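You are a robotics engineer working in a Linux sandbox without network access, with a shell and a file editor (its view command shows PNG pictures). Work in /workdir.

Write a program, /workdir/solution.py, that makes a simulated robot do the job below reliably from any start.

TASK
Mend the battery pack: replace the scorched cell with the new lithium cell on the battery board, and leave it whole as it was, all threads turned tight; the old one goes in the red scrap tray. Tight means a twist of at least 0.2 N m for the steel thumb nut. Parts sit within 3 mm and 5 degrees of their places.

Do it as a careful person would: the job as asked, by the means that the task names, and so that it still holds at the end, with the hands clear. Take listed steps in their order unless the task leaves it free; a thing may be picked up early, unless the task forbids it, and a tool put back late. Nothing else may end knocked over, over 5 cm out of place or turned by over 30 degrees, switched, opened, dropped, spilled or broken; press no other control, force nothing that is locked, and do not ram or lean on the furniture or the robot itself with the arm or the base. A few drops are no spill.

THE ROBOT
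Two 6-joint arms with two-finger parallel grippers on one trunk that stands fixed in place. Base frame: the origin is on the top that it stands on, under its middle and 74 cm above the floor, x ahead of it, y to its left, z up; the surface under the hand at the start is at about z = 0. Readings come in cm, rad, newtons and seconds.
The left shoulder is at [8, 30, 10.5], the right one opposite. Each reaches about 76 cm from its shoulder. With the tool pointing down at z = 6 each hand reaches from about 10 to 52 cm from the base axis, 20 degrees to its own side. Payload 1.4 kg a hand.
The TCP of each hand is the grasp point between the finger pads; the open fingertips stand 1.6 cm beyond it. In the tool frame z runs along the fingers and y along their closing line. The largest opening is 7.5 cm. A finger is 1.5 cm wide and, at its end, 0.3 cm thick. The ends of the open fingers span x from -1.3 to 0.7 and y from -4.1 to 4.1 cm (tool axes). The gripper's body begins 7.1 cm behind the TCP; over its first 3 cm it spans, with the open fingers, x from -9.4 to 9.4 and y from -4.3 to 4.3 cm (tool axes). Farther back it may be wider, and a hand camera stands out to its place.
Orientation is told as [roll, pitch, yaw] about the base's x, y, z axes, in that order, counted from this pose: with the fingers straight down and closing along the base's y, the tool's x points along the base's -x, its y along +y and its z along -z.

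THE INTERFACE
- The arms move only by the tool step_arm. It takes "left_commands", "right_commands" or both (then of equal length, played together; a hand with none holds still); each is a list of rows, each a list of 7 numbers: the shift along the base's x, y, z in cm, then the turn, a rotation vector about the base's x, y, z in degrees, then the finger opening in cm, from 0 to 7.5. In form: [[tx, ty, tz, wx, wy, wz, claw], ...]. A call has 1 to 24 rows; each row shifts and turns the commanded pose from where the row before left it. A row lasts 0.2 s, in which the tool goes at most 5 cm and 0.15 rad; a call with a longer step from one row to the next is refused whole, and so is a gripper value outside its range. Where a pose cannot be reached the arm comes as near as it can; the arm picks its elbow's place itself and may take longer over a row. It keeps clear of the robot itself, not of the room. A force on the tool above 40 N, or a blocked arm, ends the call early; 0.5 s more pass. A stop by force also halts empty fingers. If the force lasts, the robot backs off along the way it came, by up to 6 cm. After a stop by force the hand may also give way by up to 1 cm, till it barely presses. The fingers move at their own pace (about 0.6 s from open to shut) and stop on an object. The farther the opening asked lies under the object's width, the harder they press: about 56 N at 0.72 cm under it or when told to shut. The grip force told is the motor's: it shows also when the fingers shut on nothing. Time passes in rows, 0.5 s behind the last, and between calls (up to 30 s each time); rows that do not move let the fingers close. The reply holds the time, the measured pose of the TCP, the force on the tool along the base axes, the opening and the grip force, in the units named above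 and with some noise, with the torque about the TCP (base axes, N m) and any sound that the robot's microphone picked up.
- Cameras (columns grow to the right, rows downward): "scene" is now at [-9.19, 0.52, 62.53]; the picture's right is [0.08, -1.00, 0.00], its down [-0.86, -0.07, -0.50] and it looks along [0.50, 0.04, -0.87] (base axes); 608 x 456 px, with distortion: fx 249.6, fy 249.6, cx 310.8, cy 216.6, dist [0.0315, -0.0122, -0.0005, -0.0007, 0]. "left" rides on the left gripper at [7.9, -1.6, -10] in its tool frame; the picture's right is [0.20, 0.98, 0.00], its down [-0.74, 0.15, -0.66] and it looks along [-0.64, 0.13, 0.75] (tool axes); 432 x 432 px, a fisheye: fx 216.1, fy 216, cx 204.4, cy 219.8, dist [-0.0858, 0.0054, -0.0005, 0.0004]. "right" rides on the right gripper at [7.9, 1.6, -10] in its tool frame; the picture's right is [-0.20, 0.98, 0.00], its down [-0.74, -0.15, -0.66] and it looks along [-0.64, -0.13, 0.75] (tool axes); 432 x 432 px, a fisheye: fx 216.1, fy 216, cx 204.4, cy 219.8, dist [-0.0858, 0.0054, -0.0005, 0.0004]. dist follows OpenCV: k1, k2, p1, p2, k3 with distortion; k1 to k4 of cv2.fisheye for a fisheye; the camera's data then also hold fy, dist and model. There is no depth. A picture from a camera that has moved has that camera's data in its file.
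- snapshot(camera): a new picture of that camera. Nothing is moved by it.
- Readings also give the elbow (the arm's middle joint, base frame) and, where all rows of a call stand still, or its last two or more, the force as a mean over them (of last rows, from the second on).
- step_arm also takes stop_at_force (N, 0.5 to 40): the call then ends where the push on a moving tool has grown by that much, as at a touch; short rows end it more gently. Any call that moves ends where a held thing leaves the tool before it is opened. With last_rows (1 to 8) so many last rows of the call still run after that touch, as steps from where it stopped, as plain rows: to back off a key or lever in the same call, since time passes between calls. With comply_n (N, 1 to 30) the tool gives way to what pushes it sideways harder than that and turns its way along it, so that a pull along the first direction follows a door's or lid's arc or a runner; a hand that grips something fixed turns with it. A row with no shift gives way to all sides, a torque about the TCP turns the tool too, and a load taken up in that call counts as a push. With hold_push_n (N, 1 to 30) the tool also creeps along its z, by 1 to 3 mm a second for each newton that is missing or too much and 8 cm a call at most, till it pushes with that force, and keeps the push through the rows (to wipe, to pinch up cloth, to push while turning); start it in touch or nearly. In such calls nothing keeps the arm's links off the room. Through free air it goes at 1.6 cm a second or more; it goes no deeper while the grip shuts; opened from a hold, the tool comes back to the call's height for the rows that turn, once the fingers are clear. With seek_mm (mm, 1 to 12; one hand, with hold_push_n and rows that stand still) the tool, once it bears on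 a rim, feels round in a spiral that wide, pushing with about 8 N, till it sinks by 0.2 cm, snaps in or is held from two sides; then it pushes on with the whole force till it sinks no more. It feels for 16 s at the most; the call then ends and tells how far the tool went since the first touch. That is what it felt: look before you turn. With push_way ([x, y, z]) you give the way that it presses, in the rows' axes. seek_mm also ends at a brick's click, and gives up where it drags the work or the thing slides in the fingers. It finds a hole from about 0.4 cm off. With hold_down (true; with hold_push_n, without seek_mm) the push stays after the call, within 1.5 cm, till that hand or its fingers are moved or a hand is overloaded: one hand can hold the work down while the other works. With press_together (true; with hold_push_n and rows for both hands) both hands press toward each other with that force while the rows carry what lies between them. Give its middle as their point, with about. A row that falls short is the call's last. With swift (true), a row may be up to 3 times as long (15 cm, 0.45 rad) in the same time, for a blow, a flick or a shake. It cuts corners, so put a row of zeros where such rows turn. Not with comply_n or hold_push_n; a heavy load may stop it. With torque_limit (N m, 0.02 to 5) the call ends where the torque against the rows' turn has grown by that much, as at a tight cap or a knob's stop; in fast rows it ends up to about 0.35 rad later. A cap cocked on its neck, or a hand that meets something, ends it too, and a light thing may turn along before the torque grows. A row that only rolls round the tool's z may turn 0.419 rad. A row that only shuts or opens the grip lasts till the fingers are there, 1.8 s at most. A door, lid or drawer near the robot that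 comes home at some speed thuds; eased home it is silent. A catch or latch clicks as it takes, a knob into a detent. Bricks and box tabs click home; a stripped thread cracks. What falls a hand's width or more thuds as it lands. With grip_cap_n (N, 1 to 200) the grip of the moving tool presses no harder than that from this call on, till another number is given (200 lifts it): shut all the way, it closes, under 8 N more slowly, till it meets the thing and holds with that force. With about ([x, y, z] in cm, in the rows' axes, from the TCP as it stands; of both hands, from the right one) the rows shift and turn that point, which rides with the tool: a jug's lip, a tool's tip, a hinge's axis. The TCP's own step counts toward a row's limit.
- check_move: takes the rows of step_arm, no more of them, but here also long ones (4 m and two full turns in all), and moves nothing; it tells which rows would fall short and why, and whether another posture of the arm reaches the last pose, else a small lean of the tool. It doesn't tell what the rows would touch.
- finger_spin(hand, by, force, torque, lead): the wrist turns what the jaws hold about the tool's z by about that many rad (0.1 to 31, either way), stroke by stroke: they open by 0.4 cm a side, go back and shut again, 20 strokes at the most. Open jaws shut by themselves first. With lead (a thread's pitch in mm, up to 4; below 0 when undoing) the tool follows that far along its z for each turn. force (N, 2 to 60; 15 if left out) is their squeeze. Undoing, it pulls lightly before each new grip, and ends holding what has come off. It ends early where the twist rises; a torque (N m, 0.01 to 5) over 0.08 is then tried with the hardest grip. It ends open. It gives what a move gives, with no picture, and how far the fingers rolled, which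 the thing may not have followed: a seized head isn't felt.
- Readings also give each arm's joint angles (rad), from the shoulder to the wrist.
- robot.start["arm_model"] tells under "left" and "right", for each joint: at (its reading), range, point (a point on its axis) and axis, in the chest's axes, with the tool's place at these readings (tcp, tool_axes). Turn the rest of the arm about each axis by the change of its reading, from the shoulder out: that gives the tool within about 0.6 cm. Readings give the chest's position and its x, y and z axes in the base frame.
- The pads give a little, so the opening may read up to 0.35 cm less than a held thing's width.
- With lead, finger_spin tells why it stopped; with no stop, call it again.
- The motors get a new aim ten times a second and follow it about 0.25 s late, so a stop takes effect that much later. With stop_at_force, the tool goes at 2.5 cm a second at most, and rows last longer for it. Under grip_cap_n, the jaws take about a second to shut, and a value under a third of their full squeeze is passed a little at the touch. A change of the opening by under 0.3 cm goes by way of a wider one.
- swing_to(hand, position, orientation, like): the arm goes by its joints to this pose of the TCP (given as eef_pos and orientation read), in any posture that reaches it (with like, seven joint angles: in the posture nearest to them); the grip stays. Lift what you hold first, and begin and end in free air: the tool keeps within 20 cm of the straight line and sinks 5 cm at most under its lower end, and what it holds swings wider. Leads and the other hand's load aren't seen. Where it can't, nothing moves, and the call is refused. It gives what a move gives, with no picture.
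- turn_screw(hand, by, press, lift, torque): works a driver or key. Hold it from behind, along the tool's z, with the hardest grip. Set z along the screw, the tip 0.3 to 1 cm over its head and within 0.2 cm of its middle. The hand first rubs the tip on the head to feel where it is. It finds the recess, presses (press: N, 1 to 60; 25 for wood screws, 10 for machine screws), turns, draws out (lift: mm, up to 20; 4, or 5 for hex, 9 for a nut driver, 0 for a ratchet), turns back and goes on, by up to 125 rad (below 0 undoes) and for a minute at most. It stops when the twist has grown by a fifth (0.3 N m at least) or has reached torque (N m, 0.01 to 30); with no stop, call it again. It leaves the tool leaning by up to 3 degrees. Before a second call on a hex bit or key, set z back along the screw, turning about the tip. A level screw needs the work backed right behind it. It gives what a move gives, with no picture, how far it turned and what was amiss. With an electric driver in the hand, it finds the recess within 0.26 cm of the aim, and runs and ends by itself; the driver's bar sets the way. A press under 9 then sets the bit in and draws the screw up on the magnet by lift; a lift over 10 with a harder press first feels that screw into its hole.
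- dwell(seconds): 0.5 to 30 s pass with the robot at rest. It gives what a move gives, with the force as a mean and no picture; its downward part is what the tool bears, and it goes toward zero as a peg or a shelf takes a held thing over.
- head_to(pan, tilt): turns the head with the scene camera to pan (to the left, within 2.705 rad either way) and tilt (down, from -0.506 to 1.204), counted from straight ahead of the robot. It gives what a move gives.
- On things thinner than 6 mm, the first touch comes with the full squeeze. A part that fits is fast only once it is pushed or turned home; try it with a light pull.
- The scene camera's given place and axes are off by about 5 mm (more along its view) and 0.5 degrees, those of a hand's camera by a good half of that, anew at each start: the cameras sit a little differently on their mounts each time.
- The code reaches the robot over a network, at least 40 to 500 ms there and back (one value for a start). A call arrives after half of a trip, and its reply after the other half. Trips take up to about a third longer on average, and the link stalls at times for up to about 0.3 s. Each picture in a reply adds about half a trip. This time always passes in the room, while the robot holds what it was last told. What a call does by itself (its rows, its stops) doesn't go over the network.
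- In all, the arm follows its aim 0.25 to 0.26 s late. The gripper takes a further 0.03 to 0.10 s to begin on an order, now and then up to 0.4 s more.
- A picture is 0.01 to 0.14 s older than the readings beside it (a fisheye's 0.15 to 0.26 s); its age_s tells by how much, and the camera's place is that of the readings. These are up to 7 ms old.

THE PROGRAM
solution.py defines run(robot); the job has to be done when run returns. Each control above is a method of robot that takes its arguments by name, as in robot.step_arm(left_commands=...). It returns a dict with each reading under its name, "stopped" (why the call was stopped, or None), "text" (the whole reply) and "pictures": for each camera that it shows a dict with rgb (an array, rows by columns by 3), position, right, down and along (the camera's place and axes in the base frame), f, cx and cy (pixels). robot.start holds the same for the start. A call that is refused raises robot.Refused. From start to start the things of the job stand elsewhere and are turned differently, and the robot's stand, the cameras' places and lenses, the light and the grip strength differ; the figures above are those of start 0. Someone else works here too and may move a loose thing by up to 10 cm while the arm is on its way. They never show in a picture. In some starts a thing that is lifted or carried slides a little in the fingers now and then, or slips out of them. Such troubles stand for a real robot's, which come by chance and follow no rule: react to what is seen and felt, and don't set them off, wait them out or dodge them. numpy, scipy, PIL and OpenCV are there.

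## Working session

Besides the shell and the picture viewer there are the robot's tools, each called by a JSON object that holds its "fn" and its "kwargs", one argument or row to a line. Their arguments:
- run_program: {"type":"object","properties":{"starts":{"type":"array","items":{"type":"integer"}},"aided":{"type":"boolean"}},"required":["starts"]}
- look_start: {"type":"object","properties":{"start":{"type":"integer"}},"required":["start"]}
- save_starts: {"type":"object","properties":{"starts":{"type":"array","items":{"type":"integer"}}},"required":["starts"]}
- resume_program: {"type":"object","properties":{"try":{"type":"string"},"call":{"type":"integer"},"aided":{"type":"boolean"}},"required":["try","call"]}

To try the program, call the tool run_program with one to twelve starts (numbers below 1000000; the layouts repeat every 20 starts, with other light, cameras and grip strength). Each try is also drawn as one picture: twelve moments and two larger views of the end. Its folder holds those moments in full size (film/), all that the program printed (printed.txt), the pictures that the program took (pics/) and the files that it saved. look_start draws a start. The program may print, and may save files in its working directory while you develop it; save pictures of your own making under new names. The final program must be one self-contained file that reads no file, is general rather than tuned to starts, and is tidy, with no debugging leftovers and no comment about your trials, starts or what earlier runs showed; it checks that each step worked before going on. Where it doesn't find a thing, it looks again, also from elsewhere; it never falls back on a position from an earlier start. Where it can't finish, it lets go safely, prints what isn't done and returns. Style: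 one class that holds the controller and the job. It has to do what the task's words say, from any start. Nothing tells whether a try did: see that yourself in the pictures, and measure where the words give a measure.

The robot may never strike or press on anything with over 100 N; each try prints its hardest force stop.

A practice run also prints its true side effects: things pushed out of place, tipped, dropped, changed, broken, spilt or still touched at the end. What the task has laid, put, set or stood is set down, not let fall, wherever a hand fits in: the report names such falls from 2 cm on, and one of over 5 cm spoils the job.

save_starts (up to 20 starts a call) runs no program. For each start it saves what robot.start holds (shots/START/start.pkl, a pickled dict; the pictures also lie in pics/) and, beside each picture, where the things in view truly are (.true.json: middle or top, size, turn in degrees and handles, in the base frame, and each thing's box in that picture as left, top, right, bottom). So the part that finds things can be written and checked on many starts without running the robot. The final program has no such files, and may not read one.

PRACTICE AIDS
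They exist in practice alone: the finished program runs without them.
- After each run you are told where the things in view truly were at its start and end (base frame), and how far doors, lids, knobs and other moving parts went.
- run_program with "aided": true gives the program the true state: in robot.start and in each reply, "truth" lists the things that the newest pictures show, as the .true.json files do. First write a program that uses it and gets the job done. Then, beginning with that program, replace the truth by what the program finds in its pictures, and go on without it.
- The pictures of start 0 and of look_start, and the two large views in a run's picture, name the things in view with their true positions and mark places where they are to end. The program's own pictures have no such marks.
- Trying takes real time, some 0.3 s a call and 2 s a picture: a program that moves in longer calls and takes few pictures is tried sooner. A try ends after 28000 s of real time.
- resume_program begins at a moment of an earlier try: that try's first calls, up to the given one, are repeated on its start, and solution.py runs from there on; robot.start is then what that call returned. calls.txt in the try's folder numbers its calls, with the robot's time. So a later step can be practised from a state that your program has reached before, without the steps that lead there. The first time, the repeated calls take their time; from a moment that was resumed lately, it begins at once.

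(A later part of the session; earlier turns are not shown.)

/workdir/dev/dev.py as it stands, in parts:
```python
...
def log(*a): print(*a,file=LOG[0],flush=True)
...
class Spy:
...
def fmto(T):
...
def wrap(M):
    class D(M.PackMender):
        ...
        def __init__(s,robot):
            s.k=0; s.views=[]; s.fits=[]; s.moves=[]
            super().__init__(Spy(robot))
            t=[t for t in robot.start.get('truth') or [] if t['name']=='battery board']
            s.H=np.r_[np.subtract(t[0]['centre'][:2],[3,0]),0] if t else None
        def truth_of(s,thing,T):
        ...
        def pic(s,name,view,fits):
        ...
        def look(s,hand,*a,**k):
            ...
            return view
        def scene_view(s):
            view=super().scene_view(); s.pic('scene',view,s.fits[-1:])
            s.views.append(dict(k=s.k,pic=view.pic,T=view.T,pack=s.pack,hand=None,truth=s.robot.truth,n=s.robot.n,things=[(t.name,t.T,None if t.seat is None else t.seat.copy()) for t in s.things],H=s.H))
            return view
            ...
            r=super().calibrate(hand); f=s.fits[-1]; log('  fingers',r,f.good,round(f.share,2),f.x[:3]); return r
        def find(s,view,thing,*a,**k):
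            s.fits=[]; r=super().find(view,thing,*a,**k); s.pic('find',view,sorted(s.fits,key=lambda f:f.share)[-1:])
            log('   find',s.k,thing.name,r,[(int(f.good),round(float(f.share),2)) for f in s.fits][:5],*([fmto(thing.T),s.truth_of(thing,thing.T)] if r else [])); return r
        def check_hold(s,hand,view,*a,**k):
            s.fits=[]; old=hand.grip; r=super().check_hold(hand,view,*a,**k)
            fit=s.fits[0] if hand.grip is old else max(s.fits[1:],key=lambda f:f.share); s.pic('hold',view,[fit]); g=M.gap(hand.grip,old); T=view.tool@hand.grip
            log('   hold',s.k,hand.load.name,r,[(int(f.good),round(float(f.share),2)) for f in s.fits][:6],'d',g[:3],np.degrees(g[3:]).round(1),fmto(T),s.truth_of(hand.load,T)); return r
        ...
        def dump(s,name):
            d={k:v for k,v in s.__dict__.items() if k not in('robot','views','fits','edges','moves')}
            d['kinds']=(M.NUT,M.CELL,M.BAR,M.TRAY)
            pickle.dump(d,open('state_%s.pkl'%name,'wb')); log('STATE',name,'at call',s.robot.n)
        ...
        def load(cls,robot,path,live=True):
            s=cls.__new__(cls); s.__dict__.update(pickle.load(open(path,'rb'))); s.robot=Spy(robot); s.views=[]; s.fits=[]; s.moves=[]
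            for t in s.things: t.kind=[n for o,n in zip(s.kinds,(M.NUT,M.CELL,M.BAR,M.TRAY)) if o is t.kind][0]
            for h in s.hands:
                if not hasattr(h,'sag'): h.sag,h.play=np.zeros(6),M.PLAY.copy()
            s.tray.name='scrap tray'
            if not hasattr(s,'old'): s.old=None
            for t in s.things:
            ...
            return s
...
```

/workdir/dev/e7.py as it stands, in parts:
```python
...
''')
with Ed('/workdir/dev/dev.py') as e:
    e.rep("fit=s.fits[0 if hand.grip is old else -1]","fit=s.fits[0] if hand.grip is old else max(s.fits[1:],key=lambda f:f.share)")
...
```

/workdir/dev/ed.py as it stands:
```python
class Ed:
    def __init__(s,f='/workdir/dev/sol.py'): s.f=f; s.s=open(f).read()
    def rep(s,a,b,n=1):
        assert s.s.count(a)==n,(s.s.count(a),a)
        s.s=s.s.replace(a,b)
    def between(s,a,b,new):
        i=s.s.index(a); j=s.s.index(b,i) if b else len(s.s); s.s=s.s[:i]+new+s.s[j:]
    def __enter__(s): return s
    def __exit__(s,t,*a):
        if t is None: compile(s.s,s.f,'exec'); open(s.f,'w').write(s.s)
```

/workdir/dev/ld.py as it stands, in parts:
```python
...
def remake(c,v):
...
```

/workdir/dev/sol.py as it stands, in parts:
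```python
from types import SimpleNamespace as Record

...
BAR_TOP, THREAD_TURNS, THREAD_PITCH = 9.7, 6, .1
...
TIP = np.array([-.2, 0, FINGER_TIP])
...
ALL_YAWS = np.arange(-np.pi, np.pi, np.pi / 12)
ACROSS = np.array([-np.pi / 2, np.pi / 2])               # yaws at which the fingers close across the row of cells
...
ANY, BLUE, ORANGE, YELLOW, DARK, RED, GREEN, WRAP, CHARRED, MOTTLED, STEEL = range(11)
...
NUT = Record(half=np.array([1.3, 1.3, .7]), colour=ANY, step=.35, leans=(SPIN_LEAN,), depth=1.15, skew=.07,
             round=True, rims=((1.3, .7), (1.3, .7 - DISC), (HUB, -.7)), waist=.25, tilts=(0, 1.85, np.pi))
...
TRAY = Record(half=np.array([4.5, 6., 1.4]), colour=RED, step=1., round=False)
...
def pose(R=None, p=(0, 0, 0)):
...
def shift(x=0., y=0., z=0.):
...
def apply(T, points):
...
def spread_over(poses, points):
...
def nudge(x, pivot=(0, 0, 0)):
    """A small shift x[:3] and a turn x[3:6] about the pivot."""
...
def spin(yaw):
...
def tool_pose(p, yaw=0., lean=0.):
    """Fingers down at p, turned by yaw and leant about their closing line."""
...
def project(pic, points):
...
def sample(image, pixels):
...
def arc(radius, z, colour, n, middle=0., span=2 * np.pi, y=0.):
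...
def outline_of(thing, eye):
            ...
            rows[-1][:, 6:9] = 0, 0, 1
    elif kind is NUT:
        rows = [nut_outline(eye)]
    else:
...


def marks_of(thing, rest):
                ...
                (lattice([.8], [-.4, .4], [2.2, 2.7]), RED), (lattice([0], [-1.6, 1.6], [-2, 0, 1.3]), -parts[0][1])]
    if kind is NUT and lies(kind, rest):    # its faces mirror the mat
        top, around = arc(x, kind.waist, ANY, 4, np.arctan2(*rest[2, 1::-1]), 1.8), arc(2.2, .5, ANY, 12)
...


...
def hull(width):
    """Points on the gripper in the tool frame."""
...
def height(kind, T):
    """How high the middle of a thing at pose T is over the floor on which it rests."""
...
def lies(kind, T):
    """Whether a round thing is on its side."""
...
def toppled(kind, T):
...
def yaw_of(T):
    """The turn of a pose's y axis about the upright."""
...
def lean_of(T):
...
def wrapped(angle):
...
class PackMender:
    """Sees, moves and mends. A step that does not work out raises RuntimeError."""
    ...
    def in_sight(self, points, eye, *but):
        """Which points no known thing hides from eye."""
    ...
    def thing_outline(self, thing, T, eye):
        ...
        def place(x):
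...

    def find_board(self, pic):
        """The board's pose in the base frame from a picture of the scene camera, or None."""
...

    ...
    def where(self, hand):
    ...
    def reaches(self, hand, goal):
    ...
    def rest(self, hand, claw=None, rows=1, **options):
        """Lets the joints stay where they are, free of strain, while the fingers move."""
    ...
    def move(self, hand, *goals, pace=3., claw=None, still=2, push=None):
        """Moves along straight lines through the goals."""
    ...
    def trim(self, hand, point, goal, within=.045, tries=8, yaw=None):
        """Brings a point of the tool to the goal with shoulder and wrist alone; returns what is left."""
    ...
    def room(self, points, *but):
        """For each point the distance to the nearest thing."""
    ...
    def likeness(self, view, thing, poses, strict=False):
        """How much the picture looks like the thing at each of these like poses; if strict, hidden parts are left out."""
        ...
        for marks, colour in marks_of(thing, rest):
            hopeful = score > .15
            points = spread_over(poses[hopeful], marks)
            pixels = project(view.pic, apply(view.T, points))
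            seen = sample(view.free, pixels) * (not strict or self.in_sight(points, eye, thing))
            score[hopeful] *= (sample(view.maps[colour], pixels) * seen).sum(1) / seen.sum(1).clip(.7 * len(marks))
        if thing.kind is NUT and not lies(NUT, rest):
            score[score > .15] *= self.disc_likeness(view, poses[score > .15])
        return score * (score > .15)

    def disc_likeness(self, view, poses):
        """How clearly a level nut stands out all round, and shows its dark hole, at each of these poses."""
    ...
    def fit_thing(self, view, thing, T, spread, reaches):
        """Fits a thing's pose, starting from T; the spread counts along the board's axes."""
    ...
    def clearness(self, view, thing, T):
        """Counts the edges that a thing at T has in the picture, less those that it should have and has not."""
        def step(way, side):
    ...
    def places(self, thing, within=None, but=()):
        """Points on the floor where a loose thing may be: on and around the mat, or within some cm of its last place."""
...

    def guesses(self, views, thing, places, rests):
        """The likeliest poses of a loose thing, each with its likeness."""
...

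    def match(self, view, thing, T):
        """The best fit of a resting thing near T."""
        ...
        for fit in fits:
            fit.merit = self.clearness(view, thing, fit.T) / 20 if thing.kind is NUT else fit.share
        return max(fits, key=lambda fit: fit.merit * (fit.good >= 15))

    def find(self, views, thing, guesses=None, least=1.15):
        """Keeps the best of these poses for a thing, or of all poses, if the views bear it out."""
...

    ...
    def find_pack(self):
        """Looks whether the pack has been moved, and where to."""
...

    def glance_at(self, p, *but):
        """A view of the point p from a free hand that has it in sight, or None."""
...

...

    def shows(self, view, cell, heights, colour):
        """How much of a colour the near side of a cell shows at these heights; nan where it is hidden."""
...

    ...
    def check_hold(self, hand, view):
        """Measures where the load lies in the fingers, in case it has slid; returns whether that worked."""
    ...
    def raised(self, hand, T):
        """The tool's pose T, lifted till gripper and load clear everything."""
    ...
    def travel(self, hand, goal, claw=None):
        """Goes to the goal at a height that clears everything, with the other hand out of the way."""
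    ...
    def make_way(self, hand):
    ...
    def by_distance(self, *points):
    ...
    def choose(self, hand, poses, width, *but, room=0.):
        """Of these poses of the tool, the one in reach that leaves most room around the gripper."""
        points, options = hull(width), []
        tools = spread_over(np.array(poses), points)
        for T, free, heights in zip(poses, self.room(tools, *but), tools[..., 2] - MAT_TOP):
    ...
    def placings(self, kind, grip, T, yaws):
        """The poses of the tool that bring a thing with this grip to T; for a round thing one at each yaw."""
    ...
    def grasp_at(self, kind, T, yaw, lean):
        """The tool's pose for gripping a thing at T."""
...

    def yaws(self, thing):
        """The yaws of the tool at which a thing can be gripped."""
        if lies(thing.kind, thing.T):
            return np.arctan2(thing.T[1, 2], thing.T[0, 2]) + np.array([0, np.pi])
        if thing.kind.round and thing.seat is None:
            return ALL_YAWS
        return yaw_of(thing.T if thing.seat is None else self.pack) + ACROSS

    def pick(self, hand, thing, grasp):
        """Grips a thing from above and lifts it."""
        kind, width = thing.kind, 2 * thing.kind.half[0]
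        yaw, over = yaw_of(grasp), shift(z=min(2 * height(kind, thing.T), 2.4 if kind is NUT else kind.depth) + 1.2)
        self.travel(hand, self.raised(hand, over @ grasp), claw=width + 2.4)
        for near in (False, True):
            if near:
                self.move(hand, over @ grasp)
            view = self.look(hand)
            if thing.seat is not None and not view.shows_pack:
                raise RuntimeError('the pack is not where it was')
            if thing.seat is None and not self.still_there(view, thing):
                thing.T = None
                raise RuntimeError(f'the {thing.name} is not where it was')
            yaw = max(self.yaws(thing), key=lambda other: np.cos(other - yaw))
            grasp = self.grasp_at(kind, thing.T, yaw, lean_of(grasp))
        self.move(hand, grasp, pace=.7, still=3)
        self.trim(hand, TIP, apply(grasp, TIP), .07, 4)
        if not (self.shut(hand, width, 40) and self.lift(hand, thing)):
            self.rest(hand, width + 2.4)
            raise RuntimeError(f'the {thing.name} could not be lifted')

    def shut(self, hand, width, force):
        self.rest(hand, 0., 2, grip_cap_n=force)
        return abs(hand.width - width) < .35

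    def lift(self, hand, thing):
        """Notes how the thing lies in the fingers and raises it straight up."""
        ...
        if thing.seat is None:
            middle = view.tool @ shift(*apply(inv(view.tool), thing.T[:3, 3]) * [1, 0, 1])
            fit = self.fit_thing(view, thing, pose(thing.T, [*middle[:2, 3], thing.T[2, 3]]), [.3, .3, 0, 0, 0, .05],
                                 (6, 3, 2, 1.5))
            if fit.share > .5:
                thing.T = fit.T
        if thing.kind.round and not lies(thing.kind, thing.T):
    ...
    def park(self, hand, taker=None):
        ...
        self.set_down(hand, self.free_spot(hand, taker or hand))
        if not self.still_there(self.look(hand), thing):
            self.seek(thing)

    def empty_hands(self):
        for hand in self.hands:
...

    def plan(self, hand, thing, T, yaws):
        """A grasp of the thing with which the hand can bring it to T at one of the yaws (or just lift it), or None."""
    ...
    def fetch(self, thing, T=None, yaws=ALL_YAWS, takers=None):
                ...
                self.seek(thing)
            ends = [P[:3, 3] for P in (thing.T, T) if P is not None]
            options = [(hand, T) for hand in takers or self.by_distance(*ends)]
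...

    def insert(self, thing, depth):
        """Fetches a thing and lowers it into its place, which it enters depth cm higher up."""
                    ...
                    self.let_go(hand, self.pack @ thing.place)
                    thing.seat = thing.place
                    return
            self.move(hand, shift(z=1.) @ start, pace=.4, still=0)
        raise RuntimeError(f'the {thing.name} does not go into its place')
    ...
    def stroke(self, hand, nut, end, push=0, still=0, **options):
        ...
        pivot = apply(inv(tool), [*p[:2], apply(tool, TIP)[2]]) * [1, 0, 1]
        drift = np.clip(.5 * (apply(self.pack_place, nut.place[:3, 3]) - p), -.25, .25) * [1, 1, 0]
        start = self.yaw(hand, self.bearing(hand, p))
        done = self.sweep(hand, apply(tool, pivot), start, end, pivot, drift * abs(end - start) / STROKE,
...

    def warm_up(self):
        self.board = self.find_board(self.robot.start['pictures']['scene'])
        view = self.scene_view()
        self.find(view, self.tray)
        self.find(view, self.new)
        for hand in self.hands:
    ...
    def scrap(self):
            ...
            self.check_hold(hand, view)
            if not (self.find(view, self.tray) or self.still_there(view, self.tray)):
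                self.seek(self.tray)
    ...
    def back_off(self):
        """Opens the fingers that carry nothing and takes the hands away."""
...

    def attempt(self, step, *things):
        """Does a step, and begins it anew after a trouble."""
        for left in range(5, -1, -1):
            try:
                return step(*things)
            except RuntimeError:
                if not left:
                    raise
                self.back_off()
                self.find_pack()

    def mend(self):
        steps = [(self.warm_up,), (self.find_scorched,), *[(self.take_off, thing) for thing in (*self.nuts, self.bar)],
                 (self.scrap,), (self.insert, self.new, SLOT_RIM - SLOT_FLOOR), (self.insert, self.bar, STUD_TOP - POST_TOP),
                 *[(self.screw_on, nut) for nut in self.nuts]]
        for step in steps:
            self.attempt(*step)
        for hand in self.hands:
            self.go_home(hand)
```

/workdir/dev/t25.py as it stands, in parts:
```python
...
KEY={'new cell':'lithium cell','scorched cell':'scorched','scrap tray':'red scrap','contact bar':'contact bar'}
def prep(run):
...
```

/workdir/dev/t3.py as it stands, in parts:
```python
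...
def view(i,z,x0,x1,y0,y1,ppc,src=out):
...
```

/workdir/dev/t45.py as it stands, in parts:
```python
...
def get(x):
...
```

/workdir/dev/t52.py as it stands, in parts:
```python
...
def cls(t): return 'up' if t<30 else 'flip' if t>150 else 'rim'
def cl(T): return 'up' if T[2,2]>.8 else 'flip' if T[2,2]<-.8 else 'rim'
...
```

```bash
cd /workdir/dev; cat > e12.py <<'E'
from ed import *
with Ed() as e:
    e.between('''    if kind is NUT and lies(kind, rest):''','''    if kind is NUT:
        return [(arc(.9''','''    if kind is NUT and lies(kind, rest):    # its faces mirror the mat; the top of its rim shines
        return [(arc(x, z, ANY, 5, np.arctan2(*rest[2, 1::-1]), 1.8)[:, :3], STEEL) for z in (.05, .45)]
''')
    e.rep('''        if thing.kind is NUT and not lies(NUT, rest):
            score[score > .15] *= self.disc_likeness(view, poses[score > .15])
''','''        hopeful = score > .15
        if thing.kind is NUT and lies(NUT, rest):
            around = poses[hopeful, None, :3, 3] + arc(2., .3, ANY, 12)[:, :3]
            score[hopeful] *= .9 * sample(view.maps[BLUE], project(view.pic, apply(view.T, around))).mean(1) ** 2
        elif thing.kind is NUT:
            score[hopeful] *= self.disc_likeness(view, poses[hopeful])
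''')
E
python3 e12.py; timeout 570 python3 t52.py | sed 's/  */ /g; s/\[ /[/g' | cut -c1-150
```

```text
20 48 0 [-7.5 13.6 1.7] d16 [2] f[0 3 10]0.95/0.05 f[0 5 10]0.89/0.22 f[-7 14 2]0.87/0.90
37 59 0 [5.9 -31.3 1.7] d36 [1] u[-6 -14 3]0.90/0.50 u[6 -31 2]0.83/0.76 r[-10 25 2]0.62/0.11
37 67 0 [5.9 -31.3 1.7] d65 [] r[9 -8 2]0.58/0.27 r[-4 10 2]0.48/-0.13 u[7 -22 2]0.45/0.45
37 108 180 [2.3 -21.6 1.7] d80 [2] r[9 -8 4]0.60/0.23 f[-17 41 1]0.55/0.15 u[2 -22 2]0.55/0.35
37 111 180 [2.3 -21.6 1.7] d23 [1] r[9 -10 4]0.84/0.67 u[2 -21 2]0.61/0.99 u[-1 -7 10]0.46/0.23
37 113 180 [2.3 -21.6 1.7] d31 [1] f[0 -7 10]0.67/0.28 f[2 -22 2]0.60/0.87 f[-1 7 10]0.57/0.26
40 57 163 [-4.7 -7.4 2.1] d13 [1] r[-9 22 2]0.67/-0.44 f[-5 -7 2]0.60/0.38 u[-1 -8 10]0.52/-0.20
40 73 90 [-7.2 -14.2 2.4] d15 [] r[9 -19 2]0.79/-0.37 r[9 -21 2]0.78/-0.38 u[1 -9 10]0.76/-0.08
40 103 90 [-7.1 -14.2 2.4] d13 [6] u[-2 30 4]0.79/0.71 u[22 -23 1]0.59/0.42 u[0 30 4]0.56/0.48
40 114 90 [-6.5 -13.6 2.3] d14 [4] f[-1 1 10]0.58/0.08 f[-1 -2 10]0.51/0.25 u[2 -9 2]0.44/0.05
44 67 90 [-8.7 15. 2.4] d14 [] f[15 10 2]0.88/-0.01 f[22 10 1]0.84/0.22 u[10 10 2]0.83/-0.13
44 86 0 [3. -3.1 2.3] d21 [4] r[-9 22 2]0.55/-0.07 f[-1 -7 10]0.49/-0.20 r[-9 25 2]0.43/0.25
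44 106 0 [-7.4 -15.2 1.7] d14 [1] f[-1 -3 10]0.75/0.44 u[-7 -15 2]0.69/0.47 u[20 2 1]0.67/0.36
44 140 180 [1.3 -9.5 2.3] d14 [4] f[3 -4 2]0.58/-0.02 r[3 -12 2]0.58/-0.01 f[3 -7 2]0.57/-0.26
44 142 180 [1.4 -9.4 2.3] d13 [] r[10 11 2]0.83/-0.40 r[11 13 2]0.73/-0.33
44 153 90 [-8.4 -15.2 2.4] d13 [] u[2 -9 2]0.51/0.05 u[-1 -4 10]0.49/0.13 u[-1 -7 10]0.45/0.20
44 158 180 [-7.6 -15.1 1.7] d15 [] r[9 -6 2]0.71/-0.24 r[-9 -16 2]0.70/0.35 f[-1 4 10]0.66/0.58
44 255 90 [-7.8 -15.6 2.4] d15 [] u[18 4 2]0.69/0.46 r[9 -5 2]0.69/-0.37 r[9 -3 2]0.68/-0.30
45 33 0 [-5.7 -9.3 1.7] d13 [] f[-3 6 2]0.69/-0.05 u[1 -4 10]0.67/0.10 f[-1 0 10]0.56/0.34
45 79 157 [5.4 -5.7 2.2] d36 [] f[26 27 1]0.50/0.07 f[-1 -5 10]0.48/0.13 u[-2 -2 2]0.43/-0.06
48 38 90 [3. -23.1 2.4] d29 [1] r[-10 25 2]0.63/0.30 r[3 -23 2]0.60/0.28 u[0 -7 10]0.52/0.38
48 65 90 [3. -23.1 2.4] d14 [] u[20 1 1]0.62/0.14 u[2 -8 10]0.62/-0.42 u[20 -2 1]0.62/0.05
48 83 90 [-7.8 -3.5 2.4] d14 [] r[8 -11 2]0.80/-0.37 u[-1 0 10]0.79/0.25 u[-1 -2 10]0.77/0.07
48 95 90 [-7.8 -3.5 2.4] d36 [1] r[-10 32 2]0.75/0.56 r[-8 -3 2]0.71/0.41 r[-10 28 2]0.66/0.57
49 47 90 [22.5 12.6 1.3] d85 [] r[-10 27 2]0.62/0.49 u[0 -7 10]0.51/0.65 f[-14 30 1]0.46/-0.08
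49 50 90 [22.5 12.6 1.3] d45 [] f[0 -7 10]0.71/0.29 u[-4 6 2]0.64/0.37 r[-9 24 2]0.61/0.32
49 54 90 [22.5 12.6 1.3] d31 [] u[0 2 10]0.60/0.18 f[3 9 2]0.57/0.44 u[-20 -8 1]0.51/0.04
50 29 0 [-7.7 15. 1.7] d17 [2] f[-1 4 10]0.93/0.08 f[-1 6 10]0.90/0.02 r[-8 15 2]0.86/0.48
50 67 180 [-7.8 13.1 1.7] d14 [4] u[22 11 1]0.79/0.41 u[20 4 1]0.57/0.50 f[0 9 2]0.55/0.02
50 79 0 [0.2 12.3 1.7] d14 [] u[-1 6 10]0.39/-0.27 u[0 8 2]0.37/-0.05 u[22 18 1]0.35/0.40
53 40 90 [6.5 -10.7 2.4] d76 [3] r[-10 27 2]0.55/0.46 r[-10 32 2]0.54/0.38 f[8 -43 1]0.50/0.07
53 43 90 [6.5 -10.7 2.4] d28 [1] r[-10 25 2]0.64/0.35 r[7 -11 2]0.62/0.26 r[-10 29 2]0.54/0.63
53 60 90 [6.5 -10.7 2.4] d13 [] f[0 -8 10]0.78/0.02 u[0 3 10]0.63/0.38 f[0 -6 10]0.58/0.13
53 71 90 [9.5 -9. 2.3] d13 [] u[1 3 10]0.72/0.55 f[1 -5 10]0.71/0.15 f[2 30 4]0.71/0.92
53 82 90 [9.9 -9.5 2.3] d13 [] u[1 3 10]0.80/0.55 f[1 -3 10]0.70/0.25 u[6 30 4]0.69/0.41
53 270 90 [10.3 -9.4 2.4] d31 [] r[-10 25 2]0.65/0.54 r[-10 23 2]0.49/0.02 r[-10 27 2]0.49/0.58
53 381 90 [10.7 -8.7 2.4] d44 [] r[-10 32 2]0.73/0.45 r[-10 27 2]0.50/-0.10 f[21 19 1]0.40/0.21
('flip', 'far') [(-1, 1), (1, 1)]
('flip', 'near') [(-1, 2), (0, 15), (1, 2), (4, 2)]
('flip', 'scene') [(0, 5), (2, 1)]
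('rim', 'far') [(-1, 4), (0, 3), (1, 3)]
('rim', 'near') [(-1, 9), (0, 7), (4, 1), (6, 1)]
('rim', 'scene') [(-1, 1), (0, 9), (3, 1)]
('up', 'far') [(-1, 1), (0, 8), (1, 1)]
('up', 'near') [(-1, 2), (0, 60), (1, 1), (2, 2), (4, 1)]
('up', 'scene') [(0, 15)]
178.09054255485535
```

```bash
cd /workdir/dev; cat > e13.py <<'E'
from ed import *
with Ed() as e:
    e.rep('from types import','from itertools import islice, product\nfrom types import')
    e.between('''    def guesses(self''','''    def match(self''','''    def guesses(self, views, thing, places, rests, alike=.8):
        """The likeliest poses of a loose thing, each with its likeness; near ones with axes this alike count as one."""
        poses, scores, guesses = [], [], []
        for rest in rests if len(places) else ():
            some = np.tile(rest, (len(places), 1, 1))
            some[:, :3, 3] = places + [0, 0, height(thing.kind, rest)]
            some = some[np.argsort(-sum(self.likeness(view, thing, some) for view in views))[:150]]
            poses += list(some)
            scores += list(np.mean([self.likeness(view, thing, some, strict=True) for view in views], 0))
        poses, scores = np.array(poses), np.array(scores)
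        while len(guesses) < 10 and (scores > .25).any():
            T = poses[scores.argmax()]
            guesses.append((scores.max(), T))
            scores[(norm(poses[:, :3, 3] - T[:3, 3], axis=1) < 2) & (poses[:, :3, 2] @ T[:3, 2] > alike)] = 0
        return guesses

''')
    e.between('''    def find(self''','''    def scene_view''','''    def find(self, views, thing, guesses, least):
        """Keeps the best of the guessed poses of a thing if its edges fit the views to this share, at the least."""
        best, most = None, 2 * least
        for score, T in guesses:
            fits = [self.match(view, thing, T) for view in views]
            fit, merit = max(fits, key=lambda fit: fit.merit), score + np.mean([fit.merit for fit in fits])
            if fit.good >= 15 and fit.share > least and merit > most:
                best, most = fit.T, merit
        if best is not None:
            turned = thing.T is not None and not thing.kind.round and best[:3, 1] @ thing.T[:3, 1] < 0
            thing.T = best @ spin(np.pi * turned)
        return best is not None

    def spot(self, view, thing, but=()):
        """Looks for a loose thing all over one view; a nut needs no more than a hint, as it is examined after."""
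        alike, least = (-2, .35) if thing.kind is NUT else (.8, .575)
        guesses = self.guesses([view], thing, self.places(thing, but=but), self.rests(thing), alike)
        return self.find([view], thing, guesses, least)

''')
    e.between('''    def glance_at(self''','''    def shows(self''','''    def close_views(self, p, *but):
        """Views of the point p from the free hands, each from another side."""
        yaws = ALL_YAWS
        for lean, hand in product((.35, .1, .55), self.by_distance(p)):
            while hand.load is None:
                poses = [self.raised(hand, tool_pose(p + [0, 0, 7], yaw, lean)) for yaw in yaws]
                poses = [T for T in poses if self.in_sight(p[None], (T @ inv(hand.mount))[:3, 3], *but)[0]]
                tool = self.choose(hand, poses, 7.5)
                if tool is None:
                    break
                self.travel(hand, tool, claw=7.5)
                yield self.look(hand)
                yaws = yaws[np.cos(yaws - yaw_of(tool)) < .4]

    def glances(self):
        """Views of the board: from the head, then from the hands around the pack and all over the mat."""
        self.make_way(None)
        yield self.scene_view()
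        for x, y in ((-4, -4), (4, -4), (4, 5), (-4, 5), (-6, 20), (8, 20), (-6, -20), (8, -20), (3, 33), (3, -33)):
            yield from islice(self.close_views(np.array([x, y, 3.])), 1)

    def examine(self, thing):
        """Looks from close by whether a loose thing is near its last place, and how it rests there."""
        views = list(islice(self.close_views(thing.T[:3, 3], thing), 2 if thing.kind is NUT else 1))
        if not views:
            return thing.kind is TRAY
        return self.find(views, thing, self.guesses(views, thing, self.places(thing, 2.5), self.rests(thing)), .55)

    def seek(self, thing):
        """Looks for a loose thing where it was last and then all over the board."""
        if thing.T is not None and self.examine(thing):
            return
        thing.T, refuted = None, []
        for view in self.glances():
            for _ in range(3):
                if not self.spot(view, thing, refuted):
                    break
                if self.examine(thing):
                    return
                refuted.append(thing.T[:3, 3])
                thing.T = None
        raise RuntimeError(f'the {thing.name} is not to be seen')

    def still_there(self, view, thing):
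        """Measures a loose thing's pose anew; returns False if it should be in sight and is not."""
        T = view.T @ thing.T
        pixels = project(view.pic, apply(T, self.thing_outline(thing, thing.T, inv(T)[:3, 3])[:, :3]))
        rests = [pose(thing.T)] if thing.kind.round else self.rests(thing)
        guesses = [(.5, thing.T), *self.guesses([view], thing, self.places(thing, 1.5), rests)]
        return self.find([view], thing, guesses, .45) or (sample(view.free, pixels) > .9).sum() < 25

''')
    e.rep('''        points, options = hull(width), []
        tools = spread_over(np.array(poses), points)''','''        points, options = hull(width), []
        tools = spread_over(np.reshape(poses, (-1, 4, 4)), points)''')
    e.rep('''        self.find(view, self.tray)
        self.find(view, self.new)''','''        self.spot(view, self.tray)
        self.spot(view, self.new)''')
    e.rep('''if not (self.find(view, self.tray) or''','''if not (self.spot(view, self.tray) or''')
with Ed('/workdir/dev/dev.py') as e:
    e.between('''        def find(s,view''','''        def check_hold''','''        def match(s,view,thing,T):
            f=super().match(view,thing,T); s.matches.append((view,f)); return f
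        def find(s,views,thing,*a,**k):
            s.matches=[]; r=super().find(views,thing,*a,**k)
            for view in views: s.pic('find',view,sorted([f for v,f in s.matches if v is view],key=lambda f:f.merit)[-1:])
            log('   find',s.k,sys._getframe(1).f_code.co_name,thing.name,r,[(int(f.good),round(float(f.merit),2)) for _,f in s.matches][:6],*([fmto(thing.T),s.truth_of(thing,thing.T)] if r else [])); return r
''')
    e.rep("s.k=0; s.views=[];","s.k=0; s.matches=[]; s.views=[];")
    e.rep("if k not in('robot',","if k not in('robot','matches',")
    e.rep("s.robot=Spy(robot); s.views=[];","s.robot=Spy(robot); s.matches=[]; s.views=[];")
E
python3 e13.py
cat > t53.py <<'E'
# examine with pairs of views
from t52 import *
G=collections.defaultdict(list)
for x in data:
    if 15.5<x['d']<30: G[x['run'],cls(x['tilt']),tuple((x['p']/.5).round(0)),x['yaw'] if cls(x['tilt'])=='rim' else 0].append(x)
rng=np.random.default_rng(0); C=collections.Counter(); mer=collections.defaultdict(list)
def judge(c,vs,nut,p):
    nut.T=shift(*p); gs=c.guesses(vs,nut,c.places(nut,2.5),c.rests(nut)); out=[]
    for s,T in gs:
        fits=[c.match(v,nut,T) for v in vs]; f=max(fits,key=lambda f:f.merit); out.append((s+np.mean([f.merit for f in fits]),s,f))
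    return sorted(out,key=lambda o:-o[0])
for key,xs in G.items():
    if key[1]=='up' and key[0]<'027' and rng.random()>.3: continue
    az=lambda x:np.arctan2(*(inv(cache[x['run']][1][x['k']]['T'])[:3,3]-x['p'])[1::-1])
    get(xs[0]); pairs=[(a,b) for a in xs for b in xs if a['k']<b['k'] and np.cos(az(a)-az(b))<.5 and min(a['obl'],b['obl'])>15]
    sets=[[xs[0]]]+([list(pairs[0])] if pairs else [])
    for s in sets:
        vs=[get(x)[1] for x in s]; c=get(s[-1])[0]; nut=c.nuts[s[-1]['nut']]; x=s[0]
        out=judge(c,vs,nut,x['p']+rng.normal(size=3)*[.6,.6,0])
        if out:
            m,sc,f=out[0]; got=cl(f.T) if m>1.1 and f.share>.55 and f.good>=15 else 'weak'
            if got!='weak' and norm(f.T[:3,3]-x['p'])>.8: got='off'
        else: got='none'
        C[len(s),key[1],got]+=1
        if out: mer[key[1]].append(m)
        if got!=key[1]: print(x['run'][-2:],[y['k'] for y in s],x['tilt'],x['p'],'o%d d%d'%(x['obl'],x['d']),got,' '.join('%s%s %.2f=%.2f+ s%.2f'%(cl(f.T)[0],(f.T[:3,3]-x['p']).round(1),m,sc,f.share) for m,sc,f in out[:2]))
print(sorted(C.items())); print({k:np.percentile(v,[0,10,25,50]) for k,v in mer.items()})
E
timeout 570 python3 t53.py | sed 's/  */ /g; s/\[ /[/g' | cut -c1-400
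```

```text
40 [143] 180 [4.4 -21.5 1.7] o24 d23 up u[-0.1 0. 0. ] 1.41=0.59+ s0.63 f[0.1 -0.6 0. ] 1.35=0.59+ s0.60
44 [202] 90 [-7.9 -14.9 2.4] o22 d16 weak r[0.5 0.1 -0.1] 1.24=0.86+ s0.46 r[0. 0.3 -0.1] 1.20=0.86+ s0.44
45 [67] 157 [5.4 -5.7 2.2] o23 d21 weak f[-0.4 -0.1 0.1] 1.27=0.60+ s0.48 u[0.2 0.1 -0.5] 1.10=0.52+ s0.55
48 [38] 90 [3. -23.1 2.4] o47 d29 weak r[0.4 0. -0.1] 1.15=0.52+ s0.51 r[-0.2 0.3 -0.1] 1.12=0.52+ s0.50
48 [87] 90 [-7.8 -3.5 2.4] o17 d20 weak r[0.5 -0.1 -0.1] 1.30=0.86+ s0.47 r[0. -0.1 -0.1] 1.30=0.86+ s0.45
50 [84] 0 [-7.3 13.6 1.7] o27 d17 rim r[0.1 0.1 0.6] 1.34=0.84+ s0.64 r[-0.1 -0.2 0.6] 1.22=0.86+ s0.46
53 [43] 90 [6.5 -10.7 2.4] o44 d28 weak r[0. 0.2 -0.1] 0.88=0.62+ s0.46 r[-0. 0.2 -0.1] 0.83=0.48+ s0.46
53 [65] 90 [9.5 -9. 2.4] o22 d16 weak r[0.3 0.1 -0.1] 1.10=0.81+ s0.47 r[0.1 -0.3 -0.1] 1.08=0.84+ s0.44
53 [266] 90 [10.3 -9.4 2.4] o23 d16 weak r[0.2 0.1 -0.1] 1.09=0.84+ s0.47 r[0. -0.2 -0.1] 1.08=0.85+ s0.50
[((1, 'flip', 'flip'), 10), ((1, 'flip', 'up'), 1), ((1, 'flip', 'weak'), 1), ((1, 'rim', 'rim'), 12), ((1, 'rim', 'weak'), 6), ((1, 'up', 'rim'), 1), ((1, 'up', 'up'), 32), ((2, 'flip', 'flip'), 3), ((2, 'rim', 'rim'), 7), ((2, 'up', 'up'), 10)]
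{'up': array([1.26, 1.48, 1.57, 1.82]), 'flip': array([1.27, 1.45, 1.63, 1.92]), 'rim': array([0.88, 1.12, 1.31, 1.43])}
```

```bash
cd /workdir/dev; cat > t54.py <<'E'
from t52 import *
def judge(c,vs,nut,p):
    nut.T=shift(*p); gs=c.guesses(vs,nut,c.places(nut,2.5),c.rests(nut)); out=[]
    for s,T in gs:
        fits=[c.match(v,nut,T) for v in vs]; f=max(fits,key=lambda f:f.merit); out.append((s+np.mean([f.merit for f in fits]),s,f))
    return sorted(out,key=lambda o:-o[0])
rng=np.random.default_rng(0); ms=[]
for run in ('027_start40','027_start44','027_start46','027_start48','027_start50','027_start53','026_start37','026_start35'):
    c=prep(run); V=views(run); ks=[k for k,v in V.items() if v['hand'] and v['located'] and not v['load'] and inv(v['T'])[2,3]>17]
    for k in rng.permutation(ks)[:7]:
        h,view=remake(c,V[k]); nut=([t for t in c.nuts if t.seat is None] or [c.nuts[0]])[0]; nut.T=None
        ps=[np.array(x['centre'])-V[k]['H'] for x in V[k]['truth'] if 'nut' in x['name']]
        for s,T in c.guesses([view],nut,c.places(nut),c.rests(nut),-2)[:5]:
            p=T[:3,3]
            if norm(apply(view.T,p))<32 and all(norm((p-q)[:2])>3.5 for q in ps):
                out=judge(c,[view],nut,p)
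                if out:
                    m,sc,f=out[0]; ms.append(m)
                    if m>1.05: print(run[-2:],k,cl(f.T),f.T[:3,3].round(1),'%.2f=%.2f+ s%.2f'%(m,sc,f.share),'d%d'%norm(apply(view.T,p)))
print(len(ms),np.percentile(ms,[25,50,75,90,97]))
E
timeout 570 python3 t54.py | sed 's/  */ /g; s/\[ /[/g' | cut -c1-200
```

```text
44 352 rim [-10.1 25.7 2.3] 1.11=0.67+ s0.62 d30
46 59 up [-2.9 7.5 10.4] 1.07=0.68+ s0.35 d15
46 41 rim [-9.6 26. 2.3] 1.26=0.62+ s0.58 d29
46 41 rim [-6.1 7.8 2.9] 1.17=0.38+ s0.64 d20
48 95 rim [-9.9 32.3 2.3] 1.31=0.75+ s0.62 d21
48 95 rim [-9.8 27.8 2.3] 1.23=0.66+ s0.52 d20
48 46 rim [-9.9 32.3 2.3] 1.26=0.72+ s0.60 d21
48 46 rim [-9.9 27.8 2.3] 1.24=0.67+ s0.52 d20
48 46 rim [-9.9 32.3 2.3] 1.26=0.72+ s0.60 d21
53 5 flip [-3.4 4.6 2.3] 1.08=0.36+ s0.40 d31
53 5 flip [-3.4 4.6 2.3] 1.08=0.36+ s0.40 d30
53 272 rim [-10.3 32.5 2.3] 1.38=0.52+ s0.83 d20
37 188 flip [-3. -2.6 2.2] 1.11=0.55+ s0.42 d27
37 129 flip [-2.8 -2.6 2.2] 1.10=0.53+ s0.47 d27
35 164 rim [-9.7 26.9 2.3] 1.16=0.43+ s0.71 d31
126 [0.54 0.73 0.91 1.08 1.26]
```

```bash
cd /workdir/dev; cat > e14.py <<'E'
from ed import *
with Ed() as e:
    e.rep('''fit.merit = self.clearness(view, thing, fit.T) / 20 if thing.kind is NUT else fit.share''',
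          '''fit.merit = .25 + self.clearness(view, thing, fit.T) / 25 if thing.kind is NUT else fit.share''')
    e.rep('if fit.good >= 15 and fit.share > least and merit > most:','if fit.good >= 15 and fit.merit > least and merit > most:')
    e.rep('''list(np.mean([self.likeness(view, thing, some, strict=True) for view in views], 0))''',
          '''list(np.prod([self.likeness(view, thing, some, True) for view in views], 0) ** (1 / len(views)))''')
    e.rep('if its edges fit the views to this share, at the least.','if its edges fit the views with this merit at the least.')
    # ---- drift
    e.rep('''        drift = np.clip(.5 * (apply(self.pack_place, nut.place[:3, 3]) - p), -.25, .25) * [1, 1, 0]
''','''        drift = np.clip(.7 * (apply(self.pack_place, nut.place[:3, 3]) - p), -.6, .6) * [1, 1, 0]
        drift *= nut.turns < THREAD_TURNS - .35
''')
    # ---- skewed grasps, pushing a nut over
    e.between('''    def yaws(self, thing):''','''    def shut(self''','''    def yaws(self, thing):
        """The yaws of the tool at which a thing can be gripped."""
        if lies(thing.kind, thing.T):
            return np.arctan2(thing.T[1, 2], thing.T[0, 2]) + np.array([0, np.pi])
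        if thing.kind.round and thing.seat is None:
            return ALL_YAWS
        return yaw_of(thing.T if thing.seat is None else self.pack) + ACROSS

    def askew(self, thing, tool):
        """By how much the tool is turned against the nearest yaw at which it grips a thing squarely."""
        return min(wrapped(yaw_of(tool) - self.yaws(thing)), key=abs)

    def pick(self, hand, thing, grasp):
        """Grips a thing from above and lifts it."""
        kind, width, askew = thing.kind, 2 * thing.kind.half[0], self.askew(thing, grasp)
        over = shift(z=min(2 * height(kind, thing.T), kind.depth + .3) + 1.2)
        self.travel(hand, self.raised(hand, over @ grasp), claw=width + 2.4)
        for near in (False, True):
            if near:
                self.move(hand, over @ grasp)
            view = self.look(hand)
            if thing.seat is not None and not view.shows_pack:
                raise RuntimeError('the pack is not where it was')
            if thing.seat is None and not self.still_there(view, thing):
                raise RuntimeError(f'the {thing.name} is not where it was')
            grasp = self.grasp_at(kind, thing.T, yaw_of(grasp) + askew - self.askew(thing, grasp), lean_of(grasp))
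        self.move(hand, grasp, pace=.7, still=3)
        self.trim(hand, TIP, apply(grasp, TIP), .07, 4)
        if not (self.shut(hand, width, 40) and self.lift(hand, thing)):
            self.rest(hand, width + 2.4)
            raise RuntimeError(f'the {thing.name} could not be lifted')

''')
E
grep -n "thing.T = None\|\.T = None\|nut.T = None\|T is None" sol.py
```

```text
747:            hand.load, thing.T = None, None
1028:                thing.T = None
1176:                thing.T = None
1262:        groups = [[(yaw, lean) for yaw in around] for lean in kind.leans + SPARE_LEANS * (T is None)]
1263:        if T is None and lies(kind, thing.T):
1265:        elif T is None and toppled(kind, thing.T):
1269:            if grasp is not None and (T is None or self.choose(
1278:            if thing.T is None:
1408:            nut.seat = nut.T = None
1516:            if thing.T is None:
1532:            if thing.T is None:
1559:        if thing.T is None:
```

```bash
cd /workdir/dev; cat >> e14.py <<'E'
    e.rep('''        over = shift(z=min(2 * height(kind, thing.T), kind.depth + .3) + 1.2)
''','''        over = shift(z=kind.depth + 1.3)
''')
    e.rep('''                raise RuntimeError(f'the {thing.name} is not where it was')''','''                thing.T = None
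                raise RuntimeError(f'the {thing.name} is not where it was')''')
    e.rep('''            self.rest(hand, width + 2.4)
            raise RuntimeError(f'the {thing.name} could not''','''            self.rest(hand, width + 2.4)
            if thing.seat is None:
                thing.T = None
            raise RuntimeError(f'the {thing.name} could not''')
    e.between('''            middle = view.tool @ shift(''','''            if fit.share > .5:
                thing.T = fit.T''','''            T = nudge([0, 0, 0, 0, 0, self.askew(thing, view.tool)], apply(view.tool, PAD)) @ thing.T
            T[:2, 3] = apply(view.tool, apply(inv(view.tool), T[:3, 3]) * [1, 0, 1])[:2]
            fit = self.fit_thing(view, thing, T, [.3, .3, 0, 0, 0, .05], (6, 3, 2, 1.5))
''')
    e.rep('''            if fit.share > .5:
                thing.T = fit.T''','''            thing.T = fit.T if fit.share > .5 else T''')
    e.rep('''        if not self.still_there(self.look(hand), thing):
            self.seek(thing)

''','''        if toppled(thing.kind, thing.T) or not self.still_there(self.look(hand), thing):
            self.seek(thing)

''')
    e.between('''    def plan(self''','''            ends = [P[:3, 3]''','''    def tip_over(self, nut):
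        """Pushes a nut that stands on its rim over with the shut fingers; onto its hub, if there is room for that."""
        top = nut.T[:3, 3] + [0, 0, .55]
        for way, lean, hand in product((-nut.T[:3, 2], nut.T[:3, 2]), (.2, .5, -.1), self.by_distance(top)):
            push = shift(*3 * way)
            starts = [tool_pose(top - 2.4 * way, yaw, lean) @ shift(*-TIP) for yaw in ALL_YAWS]
            starts = [T for T in starts if self.room(apply(push @ T, hull(0.)), nut).min() > .5]
            start = self.choose(hand, starts, 0., room=.3)
            if start is not None and self.reaches(hand, push @ start):
                self.travel(hand, shift(z=2) @ start, claw=.3)
                self.look(hand)
                self.move(hand, start, pace=.7)
                self.move(hand, push @ start, pace=.4)
                return self.seek(nut)
        raise RuntimeError(f'the {nut.name} stands on its rim, out of reach')

    def plan(self, hand, thing, T, yaws):
        """A grasp of the thing with which the hand can bring it to T at one of the yaws (or just lift it), or None."""
        kind, claw, around = thing.kind, 2 * thing.kind.half[0] + 2.4, self.yaws(thing)
        if T is not None and abs(T[2, 2] - thing.T[2, 2]) > .2:
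            return None
        leans = kind.leans + SPARE_LEANS * (T is None)
        groups = [[(yaw, lean) for yaw in around] for lean in leans]
        if T is None and lies(kind, thing.T):
            groups[:0] = [[one] for one in zip(around, RIGHTING_LEANS)]
            groups += [[(yaw + askew, lean) for yaw in around for askew in (-.4, .4)] for lean in leans]
        elif T is None and toppled(kind, thing.T):
            groups[:0] = [[(yaw, lean) for yaw in around] for lean in RIGHTING_LEANS]
        for group in groups if kind.round else [[one] for group in groups for one in group]:
            grasp = self.choose(hand, [self.grasp_at(kind, thing.T, *one) for one in group], claw, thing)
            if grasp is not None and (T is None or self.choose(
                    hand, self.placings(kind, inv(grasp) @ thing.T, T, yaws), claw, thing) is not None):
                return grasp
        return None

    def fetch(self, thing, T=None, yaws=ALL_YAWS, takers=None):
        """Picks a thing up with a hand that can bring it to T, if need be by way of the mat; returns that hand."""
        self.empty_hands()
        for _ in range(8):
            if thing.T is None:
                self.seek(thing)
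            if thing.kind is NUT and lies(NUT, thing.T):
                self.tip_over(thing)
                continue
''')
    # ---- check after insertion
    e.rep('''                    thing.seat = thing.place
                    return
''','''                    return self.check_seat(hand, thing)
''')
    e.rep('''    def insert(self''','''    def check_seat(self, hand, thing):
        """Looks whether a thing that was let go sits in its place."""
        thing.seat = thing.place
        for _ in range(3):
            view = self.look(hand)
            if self.fit_thing(view, thing, thing.T, [.08] * 3 + [.01] * 3, (3, 2, 1.5)).share > .5:
                return
            self.move(hand, shift(z=2.5) @ self.where(hand), pace=1.)
        thing.seat = thing.T = None
        raise RuntimeError(f'the {thing.name} does not sit in its place')

    def insert(self''')
    # ---- the board
    e.rep('''    def find_board(self, pic):''','''    def board_in(self, pic):''')
    e.rep('''    def warm_up(self):
        self.board = self.find_board(self.robot.start['pictures']['scene'])
        view = self.scene_view()''','''    def find_board(self):
        """Looks for the board with the scene camera, if need be with the head turned."""
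        for head in (None, (0., 1.05), (.3, 1.), (-.3, 1.), (0., .85), (0., 1.2)):
            if head:
                self.robot.head_to(pan=head[0], tilt=head[1])
            self.board = self.board_in(self.robot.snapshot(camera='scene')['pictures']['scene'])
            if self.board is not None:
                return
        raise RuntimeError('the board is not to be seen')

    def warm_up(self):
        """Finds the board and the loose things on it, and lets each hand learn where it is."""
        if self.board is None:
            self.find_board()
        view = self.scene_view()''')
    e.between('''    def attempt(self''',None,'''    def attempt(self, step, *things):
        """Does a step, and begins it anew after a trouble. Returns the last trouble if it never worked."""
        trouble = None
        for _ in range(6):
            try:
                if trouble and self.board is not None:
                    self.back_off()
                    self.find_pack()
                return step(*things)
            except (RuntimeError, ValueError, self.robot.Refused) as error:
                trouble = error
        return trouble

    def withdraw(self):
        """Sets down what the hands still hold and takes them away."""
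        self.empty_hands()
        self.back_off()

    def mend(self):
        """Does the whole job, and prints what could not be done."""
        steps = [('find the things', self.warm_up), ('find the scorched cell', self.find_scorched),
                 *[(f'take off the {thing.name}', self.take_off, thing) for thing in (*self.nuts, self.bar)],
                 ('put the scorched cell in the tray', self.scrap),
                 ('put in the new cell', self.insert, self.new, SLOT_RIM - SLOT_FLOOR),
                 ('put back the contact bar', self.insert, self.bar, STUD_TOP - POST_TOP),
                 *[(f'screw on the {nut.name}', self.screw_on, nut) for nut in self.nuts]]
        while steps:
            what, *step = steps.pop(0)
            trouble = self.attempt(*step)
            if trouble:
                print(f'Not done: {what} ({trouble}).')
                if step[0] != self.scrap or self.old.seat is not None:
                    break
        for what, *_ in steps:
            print(f'Not done: {what}.')
        trouble = self.attempt(self.withdraw)
        if trouble:
            print(f'Not done: take the hands away ({trouble}).')


def run(robot):
    PackMender(robot).mend()
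''')
E
python3 e14.py && cat > t55.py <<'E'
# regression: still_there on loose things, check_hold, seat check
from t25 import *
import collections,importlib.util
LOG[0]=open(os.devnull,'w'); R=collections.defaultdict(list); P=M.PackMender
for run in sys.argv[1:]:
    run='026_start'+run; c=prep(run); V=views(run); L=open('/workdir/runs/%s/log.txt'%run).read()
    import re
    holds={int(m[1])-1:m for m in re.finditer(r'hold (\d+) ([a-z ]+) (True|False) \[\((\d+), ([\d.]+)\)',L)}
    finds={int(m[1])-1:m for m in re.finditer(r'find (\d+) ([a-z ]+) (True|False)',L)}
    for k,v in V.items():
        if v['hand'] is None or not v['located']: continue
        if k in holds and 'nut' in holds[k][2]:
            h,view=remake(c,v); c.fits=[]; c.carry=lambda h:None; g=h.grip; r=P.check_hold(c,h,view); R['hold'].append((float(holds[k][5]),c.fits[0].share,h.grip is not g))
        elif k in finds:
            h,view=remake(c,v); t=[t for t in c.things if t.name==finds[k][2]][0]
            if t.T is None or t.kind is TRAY: continue
            ps=[np.array(x['centre'])-v['H'] for x in v['truth'] if KEY.get(t.name,'nut') in x['name']]
            d=min([norm(p-t.T[:3,3]) for p in ps]+[99]); T0=t.T; r=P.still_there(c,view,t); e=min([norm(p-t.T[:3,3]) for p in ps]+[99])
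            out=('there' if d<1.2 else 'gone',r,t.T is not T0 and e>.35); R[t.name.split()[-1]].append(out)
            if out[1]!=(d<1.2) or out[2]: print(run[-2:],k,t.name,out,round(d,1),round(e,2),T0[:3,3])
        elif v['load'] is None:
            h,view=remake(c,v)
            for t in (c.bar,c.old):
                if t.seat is not None and all(n.seat is None for n in c.nuts) and (t is c.bar or c.bar.seat is None) and norm(view.tool[:2,3]-t.T[:2,3])<2 and view.tool[2,3]>11.5:
                    for u in ([t] if t is c.bar else [x for x in c.cells]):
                        f=lambda T:c.fit_thing(view,u,T,[.08]*3+[.01]*3,(3,2,1.5)).share
                        R['seat '+u.name].append((f(u.T),f(shift(z=1.2)@u.T),f(shift(.6,0,0)@u.T)))
for k,l in R.items():
    if k=='hold' or k.startswith('seat'): print(k,len(l),np.percentile(np.array(l,float),[0,5,25,50,95,100],axis=0).T)
    else: print(k,dict(collections.Counter(l)))
E
timeout 580 python3 t55.py 20 23 26 32 33 34 35 36 37 38 39 | sed 's/np.False_/False/g; s/np.True_/True/g'
```

```text
26 58 contact bar ('there', True, True) 0.2 0.37 [10.5 19.5  1.5]
hold 119 [[0.16 0.65 0.76 0.84 0.97 1.  ]
 [0.14 0.55 0.66 0.75 0.86 0.89]
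 [0.   0.   0.   0.   1.   1.  ]]
nut {('there', True, False): 95, ('gone', False, False): 1}
seat contact bar 22 [[0.86 0.86 0.88 0.89 0.9  0.9 ]
 [0.27 0.27 0.3  0.34 0.45 0.45]
 [0.08 0.15 0.17 0.21 0.24 0.25]]
bar {('there', True, False): 72, ('there', True, True): 1}
seat cell 33 [[0.07 0.08 0.14 0.19 0.63 0.86]
 [0.05 0.08 0.12 0.25 0.32 0.35]
 [0.   0.   0.   0.   0.08 0.12]]
seat scorched cell 11 [[0.72 0.74 0.8  0.84 0.9  0.92]
 [0.21 0.25 0.34 0.36 0.46 0.47]
 [0.14 0.14 0.22 0.3  0.35 0.36]]
cell {('there', True, False): 34}
```

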